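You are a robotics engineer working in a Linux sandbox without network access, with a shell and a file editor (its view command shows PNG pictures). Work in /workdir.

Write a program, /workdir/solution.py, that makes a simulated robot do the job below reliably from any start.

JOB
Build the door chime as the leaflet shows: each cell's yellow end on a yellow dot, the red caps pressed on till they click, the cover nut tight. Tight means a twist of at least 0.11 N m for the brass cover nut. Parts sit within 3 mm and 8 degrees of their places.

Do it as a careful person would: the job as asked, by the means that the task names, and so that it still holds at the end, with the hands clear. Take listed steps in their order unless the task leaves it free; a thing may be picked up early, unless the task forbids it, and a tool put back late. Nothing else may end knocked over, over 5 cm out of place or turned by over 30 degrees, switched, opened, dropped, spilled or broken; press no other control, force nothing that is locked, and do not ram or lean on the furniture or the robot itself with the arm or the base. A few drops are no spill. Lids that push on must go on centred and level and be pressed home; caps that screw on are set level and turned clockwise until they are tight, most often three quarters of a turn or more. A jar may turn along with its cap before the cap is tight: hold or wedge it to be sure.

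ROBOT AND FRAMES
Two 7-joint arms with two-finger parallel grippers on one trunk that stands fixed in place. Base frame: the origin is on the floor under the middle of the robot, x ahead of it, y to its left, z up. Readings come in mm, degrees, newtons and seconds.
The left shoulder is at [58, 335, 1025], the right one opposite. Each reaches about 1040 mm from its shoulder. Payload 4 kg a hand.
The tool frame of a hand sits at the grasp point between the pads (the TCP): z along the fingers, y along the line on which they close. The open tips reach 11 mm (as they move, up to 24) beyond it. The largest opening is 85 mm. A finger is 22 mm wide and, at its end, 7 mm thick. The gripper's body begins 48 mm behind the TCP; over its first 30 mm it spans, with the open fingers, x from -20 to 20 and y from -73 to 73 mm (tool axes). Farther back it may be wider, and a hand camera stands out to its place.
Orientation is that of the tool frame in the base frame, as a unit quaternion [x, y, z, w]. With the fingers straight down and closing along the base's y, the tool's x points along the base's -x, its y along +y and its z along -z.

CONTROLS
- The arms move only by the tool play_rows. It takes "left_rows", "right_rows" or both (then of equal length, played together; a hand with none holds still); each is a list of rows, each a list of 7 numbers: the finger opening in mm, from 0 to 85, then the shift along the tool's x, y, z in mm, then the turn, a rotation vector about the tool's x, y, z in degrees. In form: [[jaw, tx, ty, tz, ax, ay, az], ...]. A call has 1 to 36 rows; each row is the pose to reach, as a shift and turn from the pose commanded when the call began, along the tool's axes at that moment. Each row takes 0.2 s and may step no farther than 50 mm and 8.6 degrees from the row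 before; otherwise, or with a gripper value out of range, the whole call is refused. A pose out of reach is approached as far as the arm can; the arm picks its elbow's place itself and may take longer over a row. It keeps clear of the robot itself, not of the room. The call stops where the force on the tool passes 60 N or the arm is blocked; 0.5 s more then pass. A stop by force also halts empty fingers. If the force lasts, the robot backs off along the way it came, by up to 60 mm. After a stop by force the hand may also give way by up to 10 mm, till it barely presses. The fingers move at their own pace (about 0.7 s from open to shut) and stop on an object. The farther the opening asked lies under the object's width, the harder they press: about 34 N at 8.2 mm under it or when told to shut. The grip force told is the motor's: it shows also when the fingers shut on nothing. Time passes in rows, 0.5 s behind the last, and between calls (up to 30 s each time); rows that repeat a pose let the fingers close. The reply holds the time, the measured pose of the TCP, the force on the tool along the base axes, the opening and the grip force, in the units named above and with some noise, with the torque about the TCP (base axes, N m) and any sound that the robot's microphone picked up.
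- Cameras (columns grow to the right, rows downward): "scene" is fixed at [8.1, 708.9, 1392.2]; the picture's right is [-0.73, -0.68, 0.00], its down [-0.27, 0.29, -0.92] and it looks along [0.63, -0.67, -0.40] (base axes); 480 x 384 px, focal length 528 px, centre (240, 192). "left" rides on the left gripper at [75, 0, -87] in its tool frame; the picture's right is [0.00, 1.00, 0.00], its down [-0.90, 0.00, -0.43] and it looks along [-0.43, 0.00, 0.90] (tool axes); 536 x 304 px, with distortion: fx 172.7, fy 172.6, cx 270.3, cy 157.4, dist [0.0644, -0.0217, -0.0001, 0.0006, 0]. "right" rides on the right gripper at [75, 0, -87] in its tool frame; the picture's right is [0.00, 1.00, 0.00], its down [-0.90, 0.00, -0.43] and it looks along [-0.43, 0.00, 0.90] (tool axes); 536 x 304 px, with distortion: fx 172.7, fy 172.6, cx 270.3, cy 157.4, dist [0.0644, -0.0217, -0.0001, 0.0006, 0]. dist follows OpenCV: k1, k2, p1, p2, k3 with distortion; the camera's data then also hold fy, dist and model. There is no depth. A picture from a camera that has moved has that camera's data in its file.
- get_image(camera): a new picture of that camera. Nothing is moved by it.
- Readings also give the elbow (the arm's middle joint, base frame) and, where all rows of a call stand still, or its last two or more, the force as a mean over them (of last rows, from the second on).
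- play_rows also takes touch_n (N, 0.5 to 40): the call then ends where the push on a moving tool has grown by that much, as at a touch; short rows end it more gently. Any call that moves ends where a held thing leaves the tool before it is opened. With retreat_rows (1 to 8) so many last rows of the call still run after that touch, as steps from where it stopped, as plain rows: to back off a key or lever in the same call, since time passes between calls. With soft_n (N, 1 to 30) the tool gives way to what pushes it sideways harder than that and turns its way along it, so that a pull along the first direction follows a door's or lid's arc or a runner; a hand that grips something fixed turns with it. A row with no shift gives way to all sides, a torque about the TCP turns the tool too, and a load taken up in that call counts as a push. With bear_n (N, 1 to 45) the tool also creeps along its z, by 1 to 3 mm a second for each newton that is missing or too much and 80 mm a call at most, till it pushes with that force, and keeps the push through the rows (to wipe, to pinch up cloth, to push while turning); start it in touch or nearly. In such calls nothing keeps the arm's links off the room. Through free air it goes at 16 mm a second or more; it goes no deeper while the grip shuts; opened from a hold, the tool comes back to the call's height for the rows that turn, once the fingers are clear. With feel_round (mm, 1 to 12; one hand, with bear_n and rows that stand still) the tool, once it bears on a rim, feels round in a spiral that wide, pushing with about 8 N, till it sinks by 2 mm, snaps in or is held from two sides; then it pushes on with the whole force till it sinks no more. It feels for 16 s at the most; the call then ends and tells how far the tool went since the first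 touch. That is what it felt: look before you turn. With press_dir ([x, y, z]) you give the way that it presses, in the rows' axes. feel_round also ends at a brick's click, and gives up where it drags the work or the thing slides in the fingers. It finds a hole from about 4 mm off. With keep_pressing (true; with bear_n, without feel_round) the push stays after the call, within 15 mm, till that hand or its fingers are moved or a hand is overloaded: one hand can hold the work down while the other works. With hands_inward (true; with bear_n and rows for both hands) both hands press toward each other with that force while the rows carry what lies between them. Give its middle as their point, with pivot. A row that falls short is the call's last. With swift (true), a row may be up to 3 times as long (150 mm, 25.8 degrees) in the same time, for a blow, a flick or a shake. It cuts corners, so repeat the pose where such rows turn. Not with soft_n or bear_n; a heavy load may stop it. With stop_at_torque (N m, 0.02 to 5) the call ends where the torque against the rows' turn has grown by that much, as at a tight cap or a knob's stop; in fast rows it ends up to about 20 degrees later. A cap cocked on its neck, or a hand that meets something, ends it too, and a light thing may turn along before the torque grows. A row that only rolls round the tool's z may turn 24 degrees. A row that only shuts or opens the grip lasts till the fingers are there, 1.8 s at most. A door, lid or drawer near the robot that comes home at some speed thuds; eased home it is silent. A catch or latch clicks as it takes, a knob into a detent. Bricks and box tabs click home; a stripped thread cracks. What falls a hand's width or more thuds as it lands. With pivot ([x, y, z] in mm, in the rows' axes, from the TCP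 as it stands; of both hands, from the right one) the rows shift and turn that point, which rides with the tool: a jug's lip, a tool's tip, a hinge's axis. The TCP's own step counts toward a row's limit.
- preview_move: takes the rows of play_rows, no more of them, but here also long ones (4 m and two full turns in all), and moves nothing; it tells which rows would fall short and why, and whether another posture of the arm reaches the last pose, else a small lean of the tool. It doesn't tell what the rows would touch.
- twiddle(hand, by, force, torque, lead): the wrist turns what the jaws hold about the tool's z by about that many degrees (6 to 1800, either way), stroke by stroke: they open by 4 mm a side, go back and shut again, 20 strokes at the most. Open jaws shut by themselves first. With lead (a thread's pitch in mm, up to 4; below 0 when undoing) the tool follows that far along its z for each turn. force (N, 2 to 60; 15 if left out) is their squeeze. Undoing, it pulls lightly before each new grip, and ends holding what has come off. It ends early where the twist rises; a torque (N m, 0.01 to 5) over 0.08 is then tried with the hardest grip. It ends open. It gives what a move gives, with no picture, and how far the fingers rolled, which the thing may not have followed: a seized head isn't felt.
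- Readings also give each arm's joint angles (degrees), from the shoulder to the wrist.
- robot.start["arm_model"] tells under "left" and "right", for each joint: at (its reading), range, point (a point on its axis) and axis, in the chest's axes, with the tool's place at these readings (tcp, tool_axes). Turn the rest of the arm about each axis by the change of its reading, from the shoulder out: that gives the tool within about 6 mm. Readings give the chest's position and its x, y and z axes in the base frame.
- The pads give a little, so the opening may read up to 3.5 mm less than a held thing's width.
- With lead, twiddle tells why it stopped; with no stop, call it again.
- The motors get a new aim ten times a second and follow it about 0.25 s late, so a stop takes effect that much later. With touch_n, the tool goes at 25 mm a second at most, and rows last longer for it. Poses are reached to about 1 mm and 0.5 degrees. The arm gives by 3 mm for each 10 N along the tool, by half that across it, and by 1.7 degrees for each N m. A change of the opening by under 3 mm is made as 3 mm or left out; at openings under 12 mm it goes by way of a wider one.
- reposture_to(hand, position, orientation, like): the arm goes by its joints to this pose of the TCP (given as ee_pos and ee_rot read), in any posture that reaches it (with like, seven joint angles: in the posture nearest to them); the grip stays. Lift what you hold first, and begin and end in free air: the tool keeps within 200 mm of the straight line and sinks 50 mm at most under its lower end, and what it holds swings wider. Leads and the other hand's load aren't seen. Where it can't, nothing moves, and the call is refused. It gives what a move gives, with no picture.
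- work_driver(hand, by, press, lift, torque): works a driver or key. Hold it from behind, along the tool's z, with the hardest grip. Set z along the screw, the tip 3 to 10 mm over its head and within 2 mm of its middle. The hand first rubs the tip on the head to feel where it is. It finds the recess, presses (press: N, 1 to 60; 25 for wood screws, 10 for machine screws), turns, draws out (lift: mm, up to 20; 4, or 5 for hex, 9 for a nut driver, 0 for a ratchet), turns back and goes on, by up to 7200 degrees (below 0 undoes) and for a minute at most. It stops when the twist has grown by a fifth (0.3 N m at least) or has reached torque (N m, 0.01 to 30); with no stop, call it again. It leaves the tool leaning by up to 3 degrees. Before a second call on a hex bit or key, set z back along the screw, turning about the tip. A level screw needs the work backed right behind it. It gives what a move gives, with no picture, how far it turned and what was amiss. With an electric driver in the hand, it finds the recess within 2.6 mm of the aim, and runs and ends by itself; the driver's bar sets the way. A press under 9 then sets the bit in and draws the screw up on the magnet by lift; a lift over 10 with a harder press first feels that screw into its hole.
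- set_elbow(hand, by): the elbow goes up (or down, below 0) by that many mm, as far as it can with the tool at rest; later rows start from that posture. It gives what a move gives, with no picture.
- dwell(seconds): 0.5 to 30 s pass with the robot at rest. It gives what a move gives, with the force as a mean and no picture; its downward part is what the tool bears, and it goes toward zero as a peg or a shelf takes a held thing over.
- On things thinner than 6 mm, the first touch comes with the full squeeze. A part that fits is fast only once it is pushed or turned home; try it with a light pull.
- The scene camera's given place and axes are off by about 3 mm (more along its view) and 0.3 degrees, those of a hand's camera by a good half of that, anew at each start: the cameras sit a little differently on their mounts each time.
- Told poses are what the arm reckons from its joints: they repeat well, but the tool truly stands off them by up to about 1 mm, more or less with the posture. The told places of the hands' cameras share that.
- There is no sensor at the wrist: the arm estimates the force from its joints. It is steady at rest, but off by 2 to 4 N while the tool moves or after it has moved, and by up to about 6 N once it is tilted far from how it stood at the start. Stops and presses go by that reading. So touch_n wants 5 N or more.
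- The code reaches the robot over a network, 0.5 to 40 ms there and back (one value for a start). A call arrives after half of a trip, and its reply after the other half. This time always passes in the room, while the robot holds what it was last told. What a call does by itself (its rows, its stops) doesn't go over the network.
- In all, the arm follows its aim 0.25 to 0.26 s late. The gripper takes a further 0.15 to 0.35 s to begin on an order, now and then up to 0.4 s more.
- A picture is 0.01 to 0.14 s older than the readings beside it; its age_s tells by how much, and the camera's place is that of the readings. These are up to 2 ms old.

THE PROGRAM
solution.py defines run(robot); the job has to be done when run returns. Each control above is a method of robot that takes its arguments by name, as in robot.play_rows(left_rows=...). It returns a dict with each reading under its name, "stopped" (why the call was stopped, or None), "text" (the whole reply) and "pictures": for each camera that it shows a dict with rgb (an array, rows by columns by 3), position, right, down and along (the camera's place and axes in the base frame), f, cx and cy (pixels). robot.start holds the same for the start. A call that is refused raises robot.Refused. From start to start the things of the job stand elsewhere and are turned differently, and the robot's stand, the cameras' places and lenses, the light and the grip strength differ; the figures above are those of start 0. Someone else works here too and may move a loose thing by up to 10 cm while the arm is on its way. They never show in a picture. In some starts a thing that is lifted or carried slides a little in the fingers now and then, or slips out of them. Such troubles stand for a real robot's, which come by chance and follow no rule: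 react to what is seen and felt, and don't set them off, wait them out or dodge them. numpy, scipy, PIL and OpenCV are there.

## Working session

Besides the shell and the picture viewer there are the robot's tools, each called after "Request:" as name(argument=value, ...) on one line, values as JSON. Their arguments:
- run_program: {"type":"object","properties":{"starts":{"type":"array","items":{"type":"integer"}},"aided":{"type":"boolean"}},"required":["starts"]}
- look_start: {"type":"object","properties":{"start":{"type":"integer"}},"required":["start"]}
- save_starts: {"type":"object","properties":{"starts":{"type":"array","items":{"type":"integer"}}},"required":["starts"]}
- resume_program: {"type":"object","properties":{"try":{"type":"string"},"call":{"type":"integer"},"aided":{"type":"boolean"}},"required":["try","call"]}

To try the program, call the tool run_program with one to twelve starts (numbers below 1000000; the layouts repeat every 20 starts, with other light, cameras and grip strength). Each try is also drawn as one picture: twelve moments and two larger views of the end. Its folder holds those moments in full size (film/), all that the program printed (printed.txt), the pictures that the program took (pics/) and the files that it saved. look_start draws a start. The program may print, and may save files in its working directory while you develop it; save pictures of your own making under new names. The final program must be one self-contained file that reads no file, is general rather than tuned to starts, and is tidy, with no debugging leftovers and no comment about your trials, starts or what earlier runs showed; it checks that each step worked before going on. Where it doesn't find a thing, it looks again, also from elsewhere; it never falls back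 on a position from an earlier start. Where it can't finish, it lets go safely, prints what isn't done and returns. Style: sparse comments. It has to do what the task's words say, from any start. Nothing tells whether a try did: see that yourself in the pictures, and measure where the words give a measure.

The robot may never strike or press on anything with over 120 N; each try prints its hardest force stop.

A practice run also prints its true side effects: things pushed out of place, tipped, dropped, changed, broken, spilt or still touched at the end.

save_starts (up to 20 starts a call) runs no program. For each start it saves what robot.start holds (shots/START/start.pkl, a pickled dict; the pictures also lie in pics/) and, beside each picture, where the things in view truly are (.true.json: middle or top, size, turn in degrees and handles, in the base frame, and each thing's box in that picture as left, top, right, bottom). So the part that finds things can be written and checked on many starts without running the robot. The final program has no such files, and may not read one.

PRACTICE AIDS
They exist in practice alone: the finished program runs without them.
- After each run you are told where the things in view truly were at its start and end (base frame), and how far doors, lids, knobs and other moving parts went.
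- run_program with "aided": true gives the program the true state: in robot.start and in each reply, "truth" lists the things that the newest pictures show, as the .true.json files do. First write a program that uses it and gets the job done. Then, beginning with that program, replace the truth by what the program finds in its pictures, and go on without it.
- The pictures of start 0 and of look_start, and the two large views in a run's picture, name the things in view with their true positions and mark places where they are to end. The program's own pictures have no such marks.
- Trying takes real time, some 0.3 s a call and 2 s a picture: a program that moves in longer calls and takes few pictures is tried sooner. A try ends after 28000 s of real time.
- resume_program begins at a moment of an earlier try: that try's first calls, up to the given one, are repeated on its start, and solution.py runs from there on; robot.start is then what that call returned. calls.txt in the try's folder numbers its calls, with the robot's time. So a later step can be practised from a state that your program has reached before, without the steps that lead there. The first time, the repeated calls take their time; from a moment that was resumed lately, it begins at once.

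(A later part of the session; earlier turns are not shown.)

View /workdir/mine/o.png

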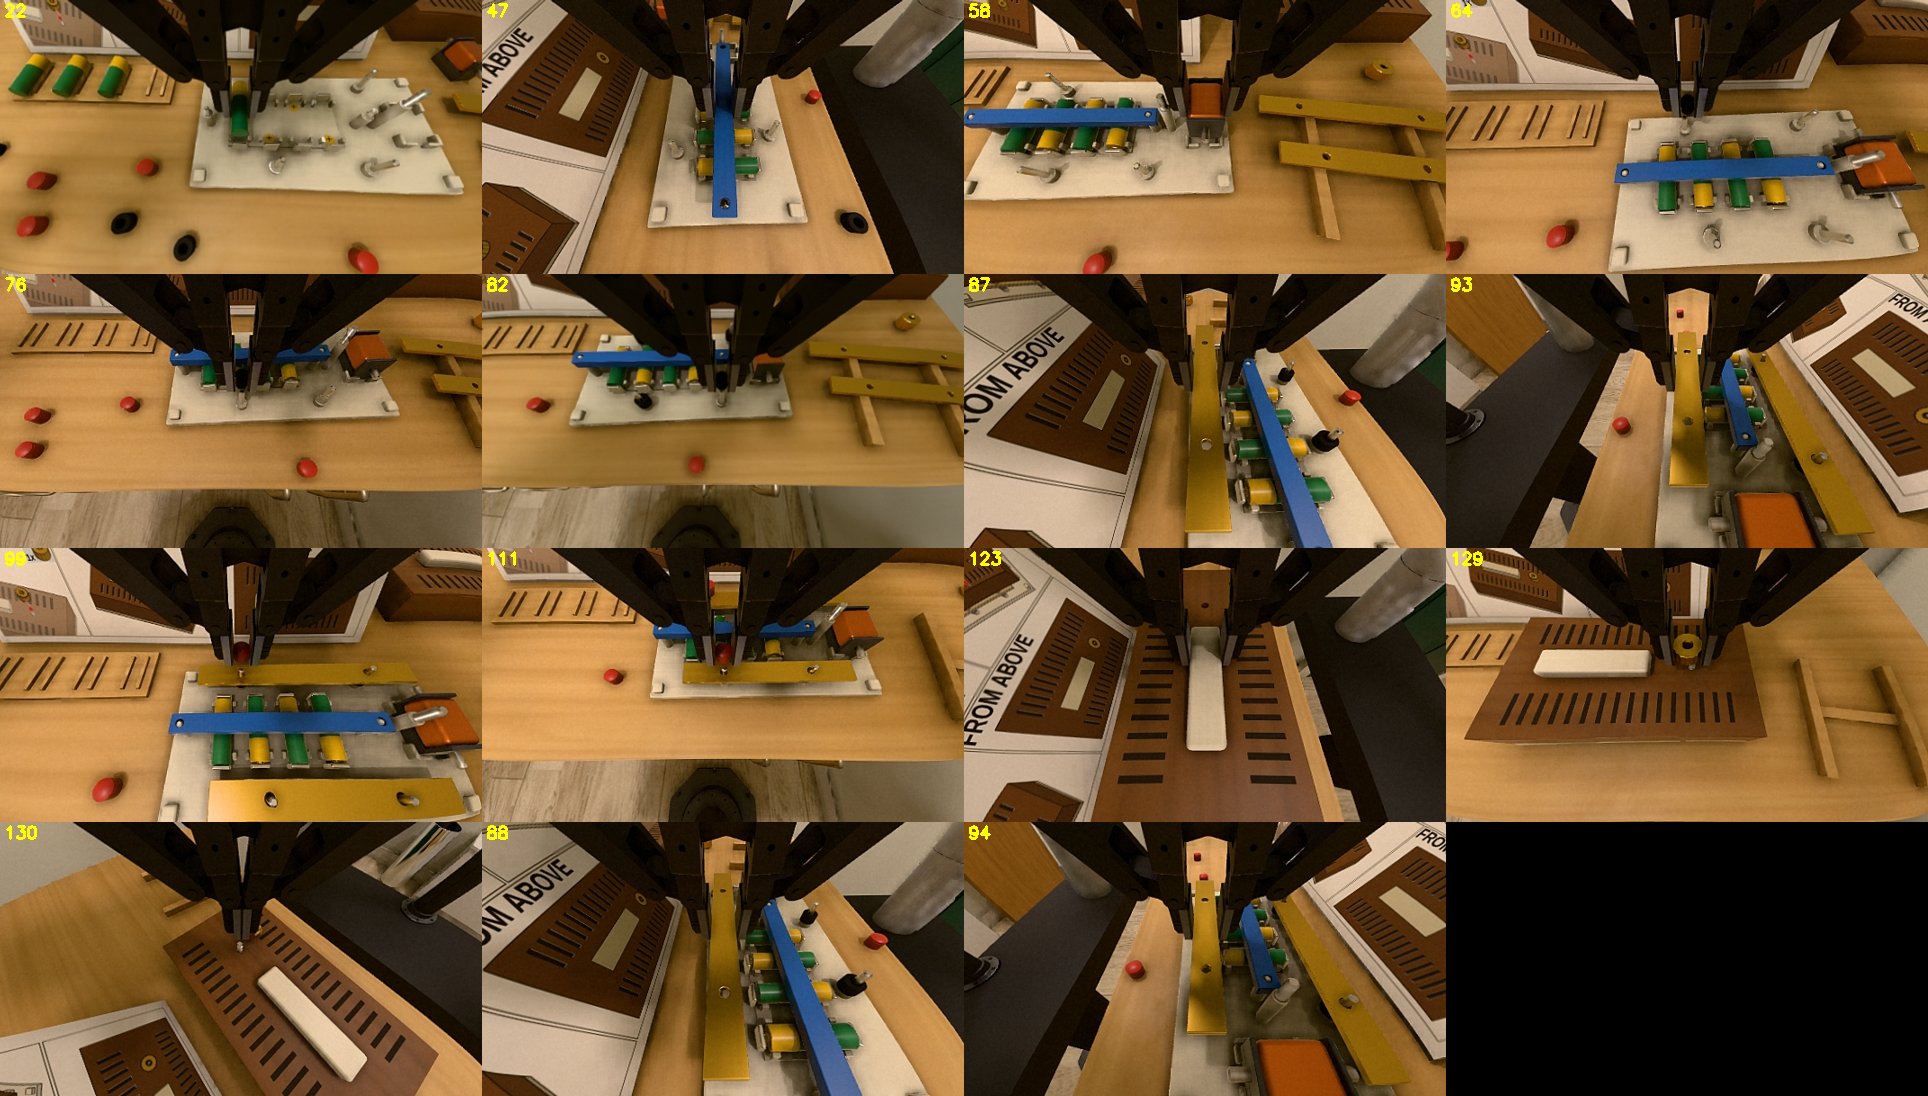

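```bash
cd /workdir && grep -n -A14 'c269\] plan cap' runs/008_start5/log.txt | cut -c1-330; echo; grep -n -B1 -A3 'felt' runs/008_start3/log.txt | cut -c1-420 | head -60; tail -22 runs/008_start3/log.txt | cut -c1-500
```

```text
408:[ 973 c269] plan cap right 58.48 [-363.46  -84.91   -0.  ] [-1.67  0.   26.21  0.   -4.    0.  ]
409-[ 977 c270]     r at [-324.39  -81.44   91.8 ] yaw -10 tilt 4.6 err [39.08  5.15 33.09] F [-1.4  0.7  0.8] gap 24.5 0.0 j7 106.0  
410-[ 977 c271]   view 90 right hover cap
411-[ 977 c271] seen [-0.02  0.24  0.    0.   -0.    0.  ] [0.9565217391304348]
412-[ 978 c272]     r at [-323.89  -81.44   92.2 ] yaw -10 tilt 4.6 err [39.82  5.16 51.49] F [-0.5  0.2  0.5] gap 24.5 0.0 j7 105.9  
413-[ 979 c273]     r at [-323.99  -81.44   92.3 ] yaw -10 tilt 4.6 err [39.72  5.16 71.59] F [-0.6  0.2  0.6] gap 24.5 0.0 j7 105.9 {'touch_n': 7} 
414-[ 979 c273] bench 67.59
415-[ 980 c274]     r at [-323.89  -81.44   92.2 ] yaw -10 tilt 4.6 err [39.82  5.16 -1.6 ] F [-0.7  0.2  0.5] gap 24.5 0.1 j7 105.9  
416-[ 980 c275]   view 91 right open cap
417-[ 980 c275] open [0. 0. 0. 0. 0. 0.] 0.0 [6. 6. 0. 0. 0. 0.]
418-[ 982 c276]     r at [-323.89  -81.44   92.2 ] yaw -10 tilt 4.6 err [0. 0. 0.] F [-0.7  0.1  0.6] gap 4.4 0.1 j7 105.9  
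419-[ 983 c277]     r at [-323.89  -81.44   92.2 ] yaw -10 tilt 4.6 err [0. 0. 0.] F [-0.6  0.2  0.6] gap 23.6 0.1 j7 105.9  
420-[ 984 c278]     r at [-324.59  -81.54  124.3 ] yaw -10 tilt 4.6 err [-0.7 -0.1  0.1] F [-1.2  0.4  1.8] gap 23.6 0.0 j7 106.1  
421-[ 985 c278] plan cap right 58.48 [146.48 -32.01  -0.  ] [-1.67  0.   26.21  0.   -4.    0.  ]
422-[ 989 c279]     r at [146.58 -35.33  59.8 ] yaw -0 tilt 4.1 err [ 0.1  -1.64  1.09] F [0.  0.5 0.2] gap 23.6 0.2 j7 163.4  

81-[ 152 c59]     l at [-76.62  -0.24  38.4 ] yaw 1 tilt 0.5 err [-3.9   0.18 -6.7 ] F [ 3.65 -7.68 10.1 ] gap 14.0 25.1 j7 133.2 {'bear_n': 12, 'feel_round': 3} the left tool went since the first touch: [0.3, 4.1, -6.8]
82:[ 152 c59] felt [ 0.66  3.74 -3.02 -0.57  0.34  0.01]
83-[ 154 c60]     l at [-76.72  -0.24  38.4 ] yaw 1 tilt 0.5 err [-0.1 -0.   0. ] F [ 1.9  -0.69  0.4 ] gap 18.8 0.1 j7 133.1  
84-[ 155 c61]     l at [-81.14   3.73  57.5 ] yaw 1 tilt 0.5 err [-4.47  3.97 -5.4 ] F [0.19 1.2  1.2 ] gap 18.8 0.1 j7 133.3  
85-[ 155 c62]   view 24 left placed cell
--
110-[ 215 c78]     l at [-48.62  -0.67  36.8 ] yaw -179 tilt 0.6 err [-0.49 -1.6  -5.4 ] F [ 1.1  -0.09  9.3 ] gap 14.0 25.5 j7 -32.2 {'bear_n': 12, 'feel_round': 3} the left tool went since the first touch: [-1.8, 0.8, -3.9]
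111:[ 215 c78] felt [ 1.85 -0.52 -3.48  0.05 -0.16 -0.07]
112-[ 218 c79]     l at [-48.62  -0.67  36.8 ] yaw -179 tilt 0.6 err [0. 0. 0.] F [-0.3  0.6  0.8] gap 18.8 0.1 j7 -32.3  
113-[ 218 c80]     l at [-50.51  -1.38  55.3 ] yaw -180 tilt 0.4 err [-1.9  -0.71 -6.  ] F [0.1 0.1 1.1] gap 18.8 0.2 j7 -32.1  
114-[ 219 c81]   view 30 left placed cell
--
139-[ 279 c97]     l at [-16.91  -0.87  38.4 ] yaw -0 tilt 1.9 err [ 3.2  -0.78 -4.7 ] F [-2.94  5.78  6.5 ] gap 14.4 26.5 j7 126.4 {'bear_n': 12, 'feel_round': 3} the left tool went since the first touch: [-1.0, -3.3, -4.3]
140:[ 279 c97] felt [-0.88 -3.75 -2.66 -0.38 -0.8  -0.63]
141-[ 282 c98]     l at [-16.91  -0.97  38.5 ] yaw -0 tilt 1.9 err [ 0.  -0.1  0.1] F [-0.51  1.2  -0.7 ] gap 18.8 0.0 j7 126.4  
142-[ 283 c99]     l at [-15.79  -4.36  58.  ] yaw 0 tilt 1.3 err [ 1.12 -3.44 -4.95] F [ 0.59  1.7  -1.1 ] gap 18.8 0.0 j7 126.2  
143-[ 283 c100]   view 36 left placed cell
--
168-[ 347 c116]     l at [12.19 -0.99 37.8 ] yaw -180 tilt 1.2 err [ 1.32 -2.59 -6.2 ] F [1.48 2.91 8.4 ] gap 14.4 25.3 j7 -38.3 {'bear_n': 12, 'feel_round': 3} the left tool went since the first touch: [-2.6, -1.3, -6.1]
169:[ 347 c116] felt [ 2.33  1.86 -2.72  0.92  0.32  0.7 ]
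170-[ 350 c117]     l at [12.69 -1.19 37.9 ] yaw -180 tilt 1.2 err [ 0.5 -0.2  0.1] F [0.59 1.5  0.6 ] gap 18.8 0.0 j7 -38.5  
171-[ 351 c118]     l at [ 9.79 -2.1  55.8 ] yaw -179 tilt 0.7 err [-2.64 -1.02 -6.55] F [-0.61  1.2  -0.5 ] gap 18.8 0.0 j7 -39.5  
172-[ 352 c119]   view 42 left placed cell
--
251-[ 448 c166]     r at [90.13  4.01 49.1 ] yaw 2 tilt 1.8 err [-0.5 -0.2 -6.5] F [-1.  -0.2 -0.2] gap 26.8 33.8 j7 175.8 {'bear_n': 12, 'feel_round': 3} the right tool went since the first touch: [0.1, 0.1, -6.5] | stopped in row 3 (right hand): it sank and bears again, or is held from two sides; the commanded pose is now the measured one
252:[ 448 c166] felt [-0.37  0.96  2.25 -0.09 -0.94  0.01]
253-[ 450 c167]     r at [90.13  4.01 49.1 ] yaw 2 tilt 1.8 err [0. 0. 0.] F [-0.1  1.1 -0.9] gap 30.0 0.1 j7 175.7  
254-[ 451 c168]     r at [90.03  3.71 89.2 ] yaw 2 tilt 1.7 err [-0.1 -0.3  0.1] F [ 0.4  0.1 -0.6] gap 30.0 0.1 j7 175.0  
255-[ 452 c169]   view 60 right placed coil
--
281-[ 487 c185]     r at [-59.08  40.6   38.2 ] yaw 2 tilt 0.3 err [  0.2  -1.5 -20.6] F [1.4 1.6 0.4] gap 13.6 37.3 j7 164.7 {'bear_n': 12, 'feel_round': 3} the right tool went since the first touch: [-1.4, -0.1, -20.6] | stopped in row 3 (right hand): it sank and bears again, or is held from two sides; the commanded pose is now the measured one
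282:[ 487 c185] felt [-1.33 -0.04 -0.18  0.23  0.11  0.1 ]
283-[ 489 c186]     r at [-59.08  40.6   38.2 ] yaw 2 tilt 0.3 err [0. 0. 0.] F [ 0.8  1.5 -0.4] gap 18.4 0.0 j7 164.7  
284-[ 490 c187]     r at [-59.08  41.5   58.1 ] yaw 2 tilt 0.3 err [-0.   0.9 -0.1] F [ 0.5 -0.6 -1.3] gap 18.4 0.0 j7 164.3  
285-[ 490 c188]   view 66 right placed grommet
--
311-[ 528 c204]     r at [52.52 45.51 38.3 ] yaw 2 tilt 0.9 err [ -0.2  -0.9 -20.1] F [-0.1  1.1 -1.2] gap 13.2 30.7 j7 176.3 {'bear_n': 12, 'feel_round': 3} the right tool went since the first touch: [-1.1, 0.2, -20.0] | stopped in row 3 (right hand): it sank and bears again, or is held from two sides; the commanded pose is now the measured one
312:[ 528 c204] felt [-0.97  0.06 -0.02  0.21 -0.69 -0.11]
313-[ 530 c205]     r at [52.52 45.51 38.3 ] yaw 2 tilt 0.9 err [0. 0. 0.] F [-0.2  0.7 -1.6] gap 18.4 0.2 j7 176.3  
314-[ 530 c206]     r at [52.82 45.61 58.1 ] yaw 2 tilt 0.9 err [ 0.3  0.1 -0.2] F [-0.1 -1.2 -2.4] gap 18.4 0.1 j7 175.1  
315-[ 531 c207]   view 72 right placed grommet
--
341-[ 581 c223]     r at [-39.17 -48.7   39.1 ] yaw 2 tilt 0.9 err [  0.5  -3.4 -21.9] F [-0.   0.1 -0.2] gap 13.2 30.7 j7 159.8 {'bear_n': 12, 'feel_round': 3} the right tool went since the first touch: [-3.3, -0.5, -22.1] | stopped in row 3 (right hand): it sank and bears again, or is held from two sides; the commanded pose is now the measured one
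342:[ 581 c223] felt [-3.3  -0.67 -0.08  0.1  -0.69 -0.01]
343-[ 584 c224]     r at [-39.17 -48.7   39.1 ] yaw 2 tilt 0.9 err [0. 0. 0.] F [-0.1  0.2 -0.5] gap 18.0 0.0 j7 159.8  
344-[ 585 c225]     r at [-39.17 -48.5   59.7 ] yaw 2 tilt 0.9 err [-0.   0.2  0.6] F [ 0.5  1.7 -1.1] gap 18.4 0.0 j7 159.3  
345-[ 585 c226]   view 78 right placed grommet
--
398-[ 726 c260]     r at [-4.28 40.4  47.3 ] yaw -89 tilt 12.7 err [  0.9  -5.1 -12.6] F [0.6 0.9 0. ] gap 20.0 30.2 j7 76.9 {'bear_n': 12, 'feel_round': 3} the right tool went since the first touch: [-5.2, -0.8, -12.6] | stopped in row 3 (right hand): it sank and bears again, or is held from two sides; the commanded pose is now the measured one
399:[ 726 c260] felt [ 0.73 -4.71 -1.16  0.26  0.46  0.85]
400-[ 729 c261]     r at [-4.28 40.4  47.3 ] yaw -89 tilt 12.7 err [0. 0. 0.] F [ 0.6  0.7 -0.7] gap 24.4 0.0 j7 76.9  
401-[ 730 c262]     r at [-4.08 40.5  61.3 ] yaw -89 tilt 12.7 err [0.2 0.1 0. ] F [-0.4  0.9 -2.2] gap 24.4 0.2 j7 76.9  
402-[ 730 c263]   view 89 right placed long bar
--
427-[ 801 c279]     r at [  5.93 -49.3   47.9 ] yaw 91 tilt 12.6 err [  1.3  -5.  -12.5] F [ 2.  -1.6  2.1] gap 20.0 28.7 j7 -61.0 {'bear_n': 12, 'feel_round': 3} the right tool went since the first touch: [-5.1, -1.4, -12.4] | stopped in row 3 (right hand): it sank and bears again, or is held from two sides; the commanded pose is now the measured one
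428:[ 801 c279] felt [-1.14  5.03 -0.58  0.67  0.63  0.59]
429-[ 806 c280]     r at [  5.93 -49.4   48.  ] yaw 91 tilt 12.6 err [ 0.  -0.1  0.1] F [ 1.1 -1.4  2. ] gap 24.4 0.0 j7 -61.0  
430-[ 806 c281]     r at [  6.03 -49.5   62.2 ] yaw 90 tilt 12.6 err [ 0.1  -0.15  0.25] F [1.  0.  0.4] gap 24.4 0.1 j7 -62.1  
431-[ 807 c282]   view 95 right placed short bar
--
strokes: 2
stopped: the grip shut on nothing
[1389 c408]     r at [58.63  0.91 83.3 ] yaw -130 tilt 0.1 err [ 0.71  0.88 11.54] F [-2.  -0.7 -1. ] gap 0.0 29.7 j7 57.7  fingers rolled: 0.0 | strokes: 0 | stopped: the jaws are shut, and hold nothing
[1389 c408] t angles: [31.2, -10.9, 27.8, 100.9, 4.7, 89.0, 153.6]
left_elbow: [-1.9, 374.9, 1439.2]
right_ee_pos: [473.4, -143.9, 988.2]
right_ee_rot: [0.906, 0.423, 0.0, -0.001]
right_ft_force: [-0.7, 2.0, -1.0]
right_mean force: [-0.84, 1.91, -0.83]
right_moment: [-0.24, -0.09, 0.02]
right_opening: 0.0
right_grasp_force: 29.7
right_joint angles: [-119.6, -35.0, -114.7, 87.7, -32.3, 78.2, 57.7]
right_elbow: [168.8, -108.9, 1366.0]
chest position: [0.1, -0.1, 1024.5]
chest axes: [[1.0, 0.0, 0.0], [0.0, 1.0, 0.0], [0.0, 0.0, 1.0]]
fingers rolled: 0.0
strokes: 0
stopped: the jaws are shut, and hold nothing
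[1392 c409]     r at [ 58.63   1.01 113.4 ] yaw -130 tilt 0.2 err [-0.   0.1  0.1] F [-1.6 -0.2 -2.7] gap 0.0 29.7 j7 56.3  
[1393 c410]   view 130 right offer nut
[1395 c411]     r at [ 310.14 -162.87  219.6 ] yaw -60 tilt 0.3 err [ 0.13 -0.4  -0.1 ] F [ 0.5  0.9 -0.7] gap 0.0 29.6 j7 113.3  
```

```bash
cd /workdir && cat runs/008_start3/printed.txt | tail -40 | cut -c1-400; nproc; free -g
```

```text
2
               total        used        free      shared  buff/cache   available
Mem:               3           0           3           0           0           3
Swap:              0           0           0
```

```bash
cd /workdir && sed -n '440,640p' runs/008_start3/log.txt | grep -v 'view' | cut -c1-260 | sed 's/^\[ *[0-9]* //' | awk 'NR>=8' | head -150; grep -c -i click runs/008_start*/log.txt
```

```text
c294] held [-0.12 -0.01  0.   -0.    0.    0.  ] 0.94 16 [0.16 0.24 0.   0.   0.   0.  ]
c294] chime [ 1.   -0.01 -0.29  0.   -0.    0.54] 0.28 61 [0.13 0.62 0.26 0.   0.   0.11]
c295]     r at [-56.48  44.3   66.3 ] yaw 0 tilt 3.9 err [-0.24  0.67  0.09] F [ 0.5  0.4 -0.3] gap 13.6 27.4 j7 163.4  
c296]     r at [-56.48  44.6   64.2 ] yaw 0 tilt 3.9 err [-0.24  0.97  0.49] F [ 0.3  0.1 -1.2] gap 13.6 27.2 j7 163.5  
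c296] over [ 1.76  0.24 10.89 -0.11  0.23  0.24]
c297]     r at [-55.98  44.2   61.2 ] yaw 0 tilt 4.0 err [ 0.26  0.57 10.99] F [ 0.  -0.6 -0.3] gap 13.6 27.0 j7 163.8 {'touch_n': 7} stopped in row 4 (right hand): TOUCH
c297] down [ 1.15 -0.26  7.92  0.01  0.11  0.23]
c299]     r at [-55.58  46.3   53.1 ] yaw 0 tilt 4.0 err [ 0.4  2.1 -8.1] F [ 0.1 -0.5  0.3] gap 13.6 27.0 j7 164.5 {'bear_n': 12, 'feel_round': 3} the right tool went since the first touch: [2.0, -0.5, -8.1] | stopped in row 3 (right hand): it sank and 
c299] felt [ 2.66 -0.65 -0.31  0.01  0.11  0.23]
c300]     r at [-55.58  46.3   53.1 ] yaw 0 tilt 4.0 err [0. 0. 0.] F [-0.2 -0.7 -0.4] gap 18.0 0.1 j7 164.5  
c301]     r at [-55.28  46.7   74.9 ] yaw 0 tilt 4.1 err [ 0.3  0.4 -0.2] F [ 0.2 -0.4 -1.5] gap 18.0 0.1 j7 164.0  
c302] placed cap [ 2.75 -0.46  0.    0.    0.   -0.  ] 0.86
c302] plan cap right 58.48 [  17.04 -108.67   -0.  ] [-1.67  0.   26.21  0.   -4.    0.  ]
c303]     r at [  17.04 -110.59   59.3 ] yaw 0 tilt 4.0 err [-0.   -0.25  0.59] F [-0.2  0.1 -1.5] gap 24.0 0.0 j7 157.1  
c304] seen [-0.39 -0.08  0.   -0.    0.   -0.  ] [0.9629629629629629]
c305]     r at [  17.04 -110.49   40.1 ] yaw 0 tilt 4.0 err [-0.09  0.24 -0.61] F [ 0.3 -0.2 -0.9] gap 24.0 0.1 j7 158.8  
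c306]     r at [  17.54 -110.69   24.8 ] yaw 0 tilt 3.9 err [0.41 0.04 4.09] F [ 1.1 -1.2  0.5] gap 24.0 0.0 j7 160.3 {'touch_n': 7} stopped in row 2 (right hand): TOUCH
c306] bench 0.09
c307]     r at [  16.54 -110.69   25.9 ] yaw 0 tilt 4.0 err [-0.59  0.04 -0.4 ] F [ 1.  -0.1 -0.4] gap 24.0 0.1 j7 160.1  
c308] open [ 0.05  0.19  0.    0.    0.   -0.  ] 0.82 [0.16 0.14 0.   0.   0.   0.  ]
c309]     r at [  16.54 -110.69   25.9 ] yaw 0 tilt 4.0 err [-0.29  0.02 -0.2 ] F [ 0.8 -0.2  0. ] gap 14.0 26.6 j7 160.1  
c310] gripped [ 0.02  0.35 -0.    0.   -0.    0.  ] 0.94 [0.17 0.3  0.   0.   0.   0.  ] G [-1.65  0.24 25.81 -0.   -4.01 -0.  ]
c311]     r at [  16.24 -110.89   38.1 ] yaw -0 tilt 4.0 err [-0.45 -0.19  0.1 ] F [ 1.  -0.3 -1.7] gap 14.0 26.6 j7 159.1  
c312]     r at [55.62 43.71 70.8 ] yaw 0 tilt 4.0 err [-0.14  0.36 -0.01] F [ 0.4 -0.5 -0.7] gap 14.0 26.5 j7 175.5  
c313] held [ 0.28 -0.02  0.   -0.    0.    0.  ] 0.82 14 [0.21 0.28 0.   0.   0.   0.  ]
c313] chime [ 0.74 -1.39 -0.22  0.   -0.    0.6 ] 0.54 104 [0.1  0.1  0.25 0.   0.   0.09]
c314]     r at [56.02 42.91 67.3 ] yaw 0 tilt 4.1 err [-0.02  0.37  0.71] F [-1.3  0.3 -0.6] gap 14.0 26.4 j7 175.4  
c315]     r at [56.32 41.81 64.2 ] yaw 0 tilt 4.0 err [ 0.28 -0.73  0.11] F [-0.6  0.2 -0.8] gap 14.0 26.4 j7 175.5  
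c315] over [ 0.01 -0.27 10.63 -0.03  0.   -0.13]
c316]     r at [56.22 41.91 61.9 ] yaw 0 tilt 4.0 err [ 0.18 -0.63 11.31] F [-1.2 -0.6 -0.4] gap 14.0 26.4 j7 175.7 {'touch_n': 7} stopped in row 3 (right hand): TOUCH
c316] down [-0.05 -0.17  8.33 -0.03  0.   -0.13]
c318]     r at [55.32 38.11 55.3 ] yaw 0 tilt 4.4 err [-0.9 -3.8 -6.6] F [ 0.4 -1.3  0.6] gap 14.0 26.6 j7 175.7 {'bear_n': 12, 'feel_round': 3} the right tool went since the first touch: [-4.0, 0.8, -6.5] | stopped in row 3 (right hand): it sank and bea
c318] felt [-4.29  0.77  2.01 -0.37 -0.34 -0.12]
c319]     r at [55.22 38.11 55.2 ] yaw 0 tilt 4.4 err [-0.1 -0.  -0.1] F [ 0.1 -1.2 -0.3] gap 18.0 0.1 j7 175.7  
c320]     r at [55.72 38.31 76.4 ] yaw 1 tilt 4.4 err [ 0.45  0.2  -0.85] F [-0.1 -1.1 -1.5] gap 18.0 0.0 j7 175.1  
c321] placed cap [-3.04  0.34  0.   -0.    0.   -0.  ] 1.0
c321] plan cap right 58.48 [-228.41  -91.11    0.  ] [ 1.67  0.   26.21  0.    4.    0.  ]
c322]     r at [-228.56  -89.22   58.6 ] yaw -0 tilt 4.0 err [-0.15  0.22 -0.11] F [0.6 0.7 0.9] gap 24.0 0.1 j7 142.2  
c323] seen [-0.4   0.23  0.    0.    0.    0.  ] [1.0]
c324]     r at [-228.56  -89.82   40.4 ] yaw -0 tilt 4.1 err [ 0.08  0.01 -0.31] F [ 0.3 -0.7  1.8] gap 24.0 0.0 j7 142.2  
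c325]     r at [-228.46  -89.32   24.7 ] yaw 0 tilt 4.0 err [0.18 0.51 3.99] F [-0.4 -1.1  2.4] gap 24.0 0.1 j7 142.9 {'touch_n': 7} stopped in row 2 (right hand): TOUCH
c325] bench -0.01
c326]     r at [-229.56  -89.62   25.7 ] yaw 0 tilt 4.0 err [-0.92  0.21 -0.5 ] F [ 0.5 -0.3  1.4] gap 24.0 0.1 j7 142.8  
c327] open [-0.21  0.14  0.   -0.    0.    0.  ] 0.82 [0.14 0.13 0.   0.   0.   0.  ]
c328]     r at [-229.46  -89.62   25.7 ] yaw 0 tilt 4.0 err [-0.36  0.11 -0.25] F [ 0.5 -0.4  1.4] gap 13.6 32.1 j7 142.8  
c329] gripped [-0.17  0.34  0.   -0.    0.   -0.  ] 0.83 [0.16 0.31 0.   0.   0.   0.  ] G [ 2.05  0.47 25.71  0.    4.01  0.  ]
c330]     r at [-228.96  -89.82   38.4 ] yaw 0 tilt 4.0 err [ 0.32 -0.15  0.57] F [0.1 0.  0.9] gap 13.6 32.2 j7 142.5  
c331]     r at [-39.97 -43.1   70.7 ] yaw 0 tilt 3.9 err [ 0.51 -0.15 -0.01] F [0.9 0.2 0.5] gap 13.6 32.0 j7 162.6  
c332] held [ 0.34  0.18  0.   -0.    0.    0.  ] 0.89 16 [0.16 0.26 0.   0.   0.   0.  ]
c332] chime [ 1.01 -3.45 -0.8   0.   -0.    0.77] 0.73 128 [0.12 0.29 0.28 0.   0.   0.06]
c333]     r at [-38.77 -47.2   65.6 ] yaw 0 tilt 4.0 err [ 0.11 -0.26 -0.32] F [-0.   0.5 -0.5] gap 13.6 31.5 j7 163.1  
c334]     r at [-38.87 -47.4   63.6 ] yaw 1 tilt 4.0 err [ 0.01 -0.46  0.18] F [ 0.3  0.2 -0.4] gap 13.6 31.6 j7 163.6  
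c334] over [-1.21 -0.   10.63  0.02 -0.    0.27]
c335]     r at [-39.17 -47.6   60.7 ] yaw 1 tilt 4.0 err [-0.29 -0.66 10.78] F [-0.3 -0.  -0.2] gap 13.6 31.7 j7 163.8 {'touch_n': 7} stopped in row 3 (right hand): TOUCH
c335] down [-1.2   0.3   7.72  0.02 -0.    0.27]
c337]     r at [-38.97 -49.4   55.2 ] yaw 1 tilt 3.6 err [ 0.2 -1.8 -5.5] F [0.7 0.3 0.4] gap 13.6 31.9 j7 164.2 {'bear_n': 12, 'feel_round': 3} the right tool went since the first touch: [-1.7, 0.0, -5.4] | stopped in row 3 (right hand): it sank and bea
c337] felt [-2.61  0.12  2.11  0.13 -0.46  0.27]
c338]     r at [-38.97 -49.4   55.2 ] yaw 1 tilt 3.6 err [0. 0. 0.] F [0.5 0.1 0. ] gap 18.0 0.0 j7 164.2  
c339]     r at [-38.87 -49.7   77.  ] yaw 1 tilt 3.6 err [ 0.1 -0.3 -0.2] F [-0.1 -0.2 -0.6] gap 18.0 0.1 j7 163.4  
c340] placed cap [-1.31  0.48  0.    0.    0.    0.  ] 0.96
c340] plan cap right 58.48 [-153.78  -46.44   -0.  ] [ 1.67  0.   26.21  0.    4.    0.  ]
c341]     r at [-153.97  -44.51   58.2 ] yaw 0 tilt 3.9 err [-0.19  0.25 -0.51] F [-1.6 -0.1 -0.1] gap 23.6 0.0 j7 152.3  
c342] seen [ 0.01  0.21  0.    0.    0.   -0.  ] [1.0]
c343]     r at [-153.97  -44.31   41.1 ] yaw 0 tilt 3.9 err [0.02 0.45 0.39] F [-1.   1.1  1.3] gap 23.6 0.1 j7 153.1  
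c344]     r at [-153.57  -45.01   24.7 ] yaw -0 tilt 4.2 err [ 0.42 -0.25  3.99] F [-0.2  1.2  1.8] gap 23.6 0.1 j7 153.6 {'touch_n': 7} stopped in row 3 (right hand): TOUCH
c344] bench -0.01
c345]     r at [-154.77  -45.31   25.7 ] yaw -0 tilt 4.2 err [-0.78 -0.55 -0.5 ] F [-0.   1.   0.7] gap 24.0 0.1 j7 153.5  
c346] open [-0.13  0.44  0.   -0.    0.   -0.  ] 0.82 [0.14 0.14 0.   0.   0.   0.  ]
c347]     r at [-154.17  -44.51   25.9 ] yaw -0 tilt 4.2 err [ 0.21  0.52 -0.05] F [-0.3  1.   0.5] gap 14.0 27.2 j7 153.6  
c348] gripped [-0.13 -0.34  0.    0.    0.   -0.  ] 0.79 [0.15 0.3  0.   0.   0.   0.  ] G [ 2.06  0.52 25.91 -0.    4.24 -0.23]
c349]     r at [-154.37  -44.41   38.8 ] yaw -0 tilt 4.1 err [-0.1   0.36  0.88] F [-0.1  1.6 -1.6] gap 14.0 27.1 j7 153.2  
c350]     r at [ 39.33 -42.79  70.8 ] yaw -0 tilt 4.0 err [-0.15  0.15 -0.11] F [-0.2  0.8 -0.2] gap 13.6 25.7 j7 172.0  
c351] held [-0.03  0.07  0.    0.    0.   -0.  ] 0.89 16 [0.16 0.26 0.   0.   0.   0.  ]
c351] chime [ 0.72 -2.96 -0.77  0.   -0.    0.7 ] 0.76 138 [0.12 0.29 0.29 0.   0.   0.07]
c352]     r at [ 40.23 -45.49  65.7 ] yaw 0 tilt 4.0 err [-0.49 -0.07 -0.44] F [-0.4 -0.7  0. ] gap 13.6 26.1 j7 172.7  
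c353]     r at [ 41.23 -45.29  63.7 ] yaw 0 tilt 4.0 err [0.51 0.13 0.06] F [-1.1 -1.2 -0.1] gap 13.6 25.7 j7 172.9  
c353] over [-0.66 -0.51 10.54  0.03 -0.23 -0.01]
c354]     r at [ 41.13 -45.19  61.4 ] yaw 0 tilt 4.1 err [ 0.41  0.23 11.26] F [-1.7 -1.5 -0.2] gap 13.6 26.1 j7 173.1 {'touch_n': 7} stopped in row 3 (right hand): TOUCH
c354] down [-0.39 -0.41  8.25  0.03 -0.11 -0.01]
c356]     r at [ 41.63 -47.69  55.  ] yaw 0 tilt 3.9 err [ 0.5 -2.5 -6.4] F [-0.9 -1.2  2.5] gap 13.6 25.3 j7 173.6 {'bear_n': 12, 'feel_round': 3} the right tool went since the first touch: [-2.1, -0.2, -6.1] | stopped in row 3 (right hand): it sank and
c356] felt [-2.41 -0.89  1.69  0.25 -0.34 -0.  ]
c357]     r at [ 41.63 -47.69  55.  ] yaw 0 tilt 3.9 err [0. 0. 0.] F [-1.  -1.3  1.4] gap 17.6 0.0 j7 173.6  
c358]     r at [ 41.53 -47.89  77.3 ] yaw 0 tilt 3.8 err [-0.1 -0.2  0.3] F [1.1 1.1 0.7] gap 17.6 0.0 j7 172.7  
c359] placed cap [-1.25 -0.36  0.   -0.    0.   -0.  ] 0.93
c360]     r at [-56.88  45.    75.7 ] yaw 0 tilt 0.3 err [-0.88 -0.   -0.3 ] F [-1.2 -1.  -0.2] gap 0.0 30.3 j7 165.5  
c361]     r at [-55.48  45.6   63.6 ] yaw -0 tilt 0.3 err [0.52 0.6  2.6 ] F [-1.6  0.1  3.6] gap 0.0 26.5 j7 166.2 {'touch_n': 7} 
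c362]     r at [-55.38  47.1   62.6 ] yaw -0 tilt 1.3 err [ 0.1  1.5 -1. ] F [ 3.4 -5.8 39.8] gap 0.0 27.0 j7 166.7 {'bear_n': 40} 
c362] pressed -1.4
c363]     r at [-55.58  47.    63.  ] yaw -0 tilt 0.8 err [ -0.15   0.65 -15.1 ] F [ 1.1 -2.3 17. ] gap 0.0 27.0 j7 166.4  
c364]     r at [56.12 43.51 65.3 ] yaw -0 tilt 0.5 err [  0.12  -1.49 -10.7 ] F [-0.1 -1.6  1.6] gap 0.0 27.1 j7 175.4  
c365]     r at [56.02 43.71 65.3 ] yaw -0 tilt 0.7 err [ 0.02 -1.29  4.3 ] F [ 0.1 -1.3  0.8] gap 0.0 26.6 j7 175.5 {'touch_n': 7} stopped in row 1 (right hand): TOUCH
c366]     r at [56.32 43.71 63.5 ] yaw 0 tilt 0.2 err [ 0.3  0.  -1.8] F [  3.8 -10.   40. ] gap 0.0 27.0 j7 176.1 {'bear_n': 40} heard: snap
c366] pressed -0.5
c367]     r at [56.12 43.81 63.9 ] yaw 0 tilt 0.4 err [ -0.05   0.1  -15.5 ] F [ 2.1 -4.5 15.2] gap 0.0 26.6 j7 174.8  
c368]     r at [-40.67 -46.1   67.8 ] yaw -0 tilt 0.4 err [-0.67 -1.1  -8.2 ] F [-0.7  0.2 -0.4] gap 0.0 30.2 j7 159.1  
c369]     r at [-40.37 -44.7   65.3 ] yaw -0 tilt 0.2 err [-0.37  0.3   4.3 ] F [ 0.4 -0.5  0.7] gap 0.0 27.4 j7 159.4 {'touch_n': 7} stopped in row 1 (right hand): TOUCH
c370]     r at [-40.27 -44.6   63.4 ] yaw 0 tilt 0.7 err [ 0.1  0.1 -1.9] F [ 5.6 -9.2 40.4] gap 0.0 26.8 j7 160.3 {'bear_n': 40} heard: snap
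c370] pressed -0.6
c371]     r at [-40.27 -44.6   63.8 ] yaw -0 tilt 0.4 err [  0.05   0.05 -15.55] F [ 1.4 -3.1 13. ] gap 0.0 26.8 j7 159.9  
c372]     r at [ 39.83 -45.69  69.7 ] yaw 0 tilt 0.4 err [-0.17 -0.69 -6.3 ] F [ 0.2  0.  -1.8] gap 0.0 29.8 j7 168.0  
c373]     r at [ 39.33 -44.59  65.4 ] yaw 0 tilt 0.4 err [-0.67  0.41  4.4 ] F [ 0.6  0.4 -0.3] gap 0.0 27.3 j7 168.3 {'touch_n': 7} stopped in row 1 (right hand): TOUCH
c374]     r at [ 38.83 -44.19  63.3 ] yaw 0 tilt 0.4 err [-0.5  0.4 -2.1] F [ 2.3 -6.8 41.2] gap 0.0 26.8 j7 169.2 {'bear_n': 40} heard: snap
c374] pressed -0.7
c375]     r at [ 39.13 -44.29  63.7 ] yaw 0 tilt 0.2 err [  0.05   0.1  -15.65] F [ 0.  -0.2 12. ] gap 0.0 27.4 j7 169.0  
c375] plan cover right 5.97 [249.13 200.93   0.  ] [-5.    0.   64.72  0.    0.    0.  ]
c376]     r at [245.51 199.42  89.5 ] yaw -89 tilt 0.3 err [ 1.38 -1.42 -7.22] F [-1.7 -0.6  0.8] gap 34.0 0.1 j7 110.7  
c377] seen [ 0.33  0.06 -0.    0.   -0.   -0.  ] [0.9583333333333334]
c378]     r at [244.61 200.82  79.5 ] yaw -89 tilt 0.3 err [ 0.15 -0.08  0.78] F [-1.3 -0.2  0.6] gap 34.0 0.1 j7 111.0  
c379]     r at [244.31 200.92  65.2 ] yaw -89 tilt 0.3 err [-0.15  0.02  0.48] F [-0.5  0.8  0.2] gap 34.0 0.0 j7 112.1 {'touch_n': 7} 
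c380] open [ 0.1   0.1  -0.    0.   -0.   -0.02] 0.93 [0.01 0.03 0.   0.   0.   0.02]
c381]     r at [245.01 201.22  65.3 ] yaw -89 tilt 0.3 err [0.63 0.31 0.34] F [-0.6 -0.   0.7] gap 24.0 31.0 j7 112.2  
c382] gripped [-0.07 -0.15  0.    0.    0.   -0.01] 0.95 [0.01 0.04 0.   0.   0.   0.02] G [-4.37  0.46 65.3   0.32 -0.   -0.03]
c383]     r at [245.01 201.72  76.3 ] yaw -89 tilt 0.3 err [ 0.31  0.65 -0.83] F [-0.7  0.7 -2.7] gap 24.0 31.1 j7 111.6  
c384]     r at [-4.57  0.   99.2 ] yaw -90 tilt 0.0 err [-0.2  -0.46  0.9 ] F [-0.9  2.7 -2.5] gap 24.0 30.3 j7 86.6  
c385] held [-0.42  0.21  0.06  0.13  0.02 -0.04] 0.95 867 [0.06 0.06 0.07 0.07 0.09 0.02]
c385] chime [0. 0. 0. 0. 0. 0.] 0.0 0 [0.7 0.7 0.5 0.  0.  0.2]
c386]     r at [-4.17  0.6  94.9 ] yaw -90 tilt 0.1 err [-0.2   0.2   0.66] F [-0.7  2.  -1.2] gap 24.0 31.0 j7 86.5  
c387]     r at [-4.07  0.8  92.8 ] yaw -90 tilt 0.1 err [-0.1   0.4   1.06] F [-1.5  1.8 -0.2] gap 24.0 31.0 j7 86.7  
c387] over [-0.09  0.47 19.56 -0.27  0.11 -0.17]
c388]     r at [-3.67  0.9  90.2 ] yaw -90 tilt 0.3 err [ 0.3   0.5  19.96] F [ 0.4  1.7 -2.3] gap 24.4 31.2 j7 86.7 {'touch_n': 7} stopped in row 3 (right hand): TOUCH
c388] down [ 0.31  0.56 16.96  0.05 -0.06 -0.33]
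c390]     r at [ 0.93  1.   72.  ] yaw -90 tilt 1.6 err [  4.6   0.1 -18.2] F [-0.3  1.6 -0.8] gap 24.0 31.0 j7 90.3 {'bear_n': 12, 'feel_round': 3} the right tool went since the first touch: [-0.1, -4.9, -14.5] | stopped in row 3 (right hand): it sank a
c390] felt [ 4.9   0.6  -1.24 -0.03  1.65  0.15]
c391]     r at [ 0.83  1.   72.  ] yaw -90 tilt 1.6 err [-0.1 -0.   0. ] F [-0.4  0.8 -1.3] gap 28.4 0.1 j7 90.3  
c392]     r at [  1.13   0.5  133.5 ] yaw -90 tilt 1.6 err [ 0.25 -0.5   0.5 ] F [-2.6  0.7 -0.4] gap 28.4 0.0 j7 87.4  
c393] placed cover [4.07 0.69 0.   0.   0.   0.18] 0.96
c393] plan nut right 121.0 [295.77  78.14  -0.  ] [  0.     0.    27.86   0.     0.   -30.  ]
c394]     r at [295.62  78.53  59.6 ] yaw -30 tilt 0.2 err [-0.15  0.39 -0.26] F [ 0.1  0.3 -0.3] gap 32.4 0.1 j7 175.3  
c395] seen [ 0.51 -0.13 -0.    0.    0.    0.  ] [0.7222222222222222]
c396]     r at [295.92  78.63  41.7 ] yaw -30 tilt 0.3 err [ 0.02 -0.02 -0.16] F [0.5 0.  0.8] gap 32.4 0.0 j7 175.2  
c397]     r at [296.12  78.53  23.4 ] yaw -30 tilt 0.2 err [ 0.22 -0.12  3.54] F [ 0.4 -0.6  3.9] gap 32.4 0.6 j7 175.4 {'touch_n': 7} 
c397] bench -0.46
c398]     r at [296.12  78.43  23.5 ] yaw -30 tilt 0.4 err [ 0.22 -0.22 -3.9 ] F [-0.1  0.3 -1.1] gap 32.4 0.5 j7 175.5  
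c399] open [ 0.17  0.01  0.   -0.   -0.    0.  ] 0.7 [0.12 0.13 0.   0.   0.   0.  ]
c400]     r at [295.92  78.63  24.3 ] yaw -30 tilt 0.2 err [-0.2  0.2  0.8] F [-0.7  1.  -1.3] gap 22.4 36.2 j7 175.1  
c401] gripped [-0.04 -0.11  0.   -0.   -0.   -0.  ] 0.72 [0.13 0.21 0.   0.   0.   0.  ] G [ 0.03  0.08 24.76 -0.08 -0.14 -0.13]
c402]     r at [295.72  78.73  36.5 ] yaw -30 tilt 0.2 err [-0.3  0.2  0.6] F [-0.7  1.8 -1.9] gap 22.4 36.3 j7 174.8  
c403]     r at [58.33 -0.59 91.5 ] yaw 0 tilt 0.2 err [ 0.41 -0.63 -0.26] F [-0.1  0.2 -2.3] gap 22.4 36.3 j7 168.8  
c404] held [ 0.09 -0.15  0.    0.   -0.    0.  ] 0.78 36 [0.12 0.19 0.   0.   0.   0.  ]
c404] chime [0. 0. 0. 0. 0. 0.] 0.0 0 [0.7 0.7 0.5 0.  0.  0.2]
c405]     r at [58.53 -0.19 87.  ] yaw -0 tilt 0.2 err [ 0.61 -0.22  0.24] F [-1.1 -0.2 -1.9] gap 22.4 36.4 j7 168.2  
c406]     r at [58.53 -0.49 83.6 ] yaw -0 tilt 0.2 err [ 0.61 -0.52 11.84] F [-0.9  0.2 -0.4] gap 22.4 35.7 j7 168.4 {'touch_n': 7} stopped in row 4 (right hand): TOUCH
c407]     r at [58.63  0.91 83.3 ] yaw -130 tilt 0.1 err [ 0.71  0.88 11.54] F [-2.  -0.7 -0.3] gap 0.0 29.4 j7 57.7  fingers rolled: 310.0 | strokes: 2 | stopped: the grip shut on nothing
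c407] 
left_joint angles: [31.2, -10.9, 27.8, 100.9, 4.7, 89.0, 153.6]
left_elbow: [-1.9, 374.9, 1439.2]
right_ee_pos: [473.4, -143.9, 988.2]
right_ee_rot: [0.906, 0.423, 0.0, -0.001]
right_ft_force: [-0.7, 2.0, -0.3]
right_mean force: [-0.93, 1.59, 2.51]
runs/008_start3/log.txt:0
runs/008_start5/log.txt:0
```

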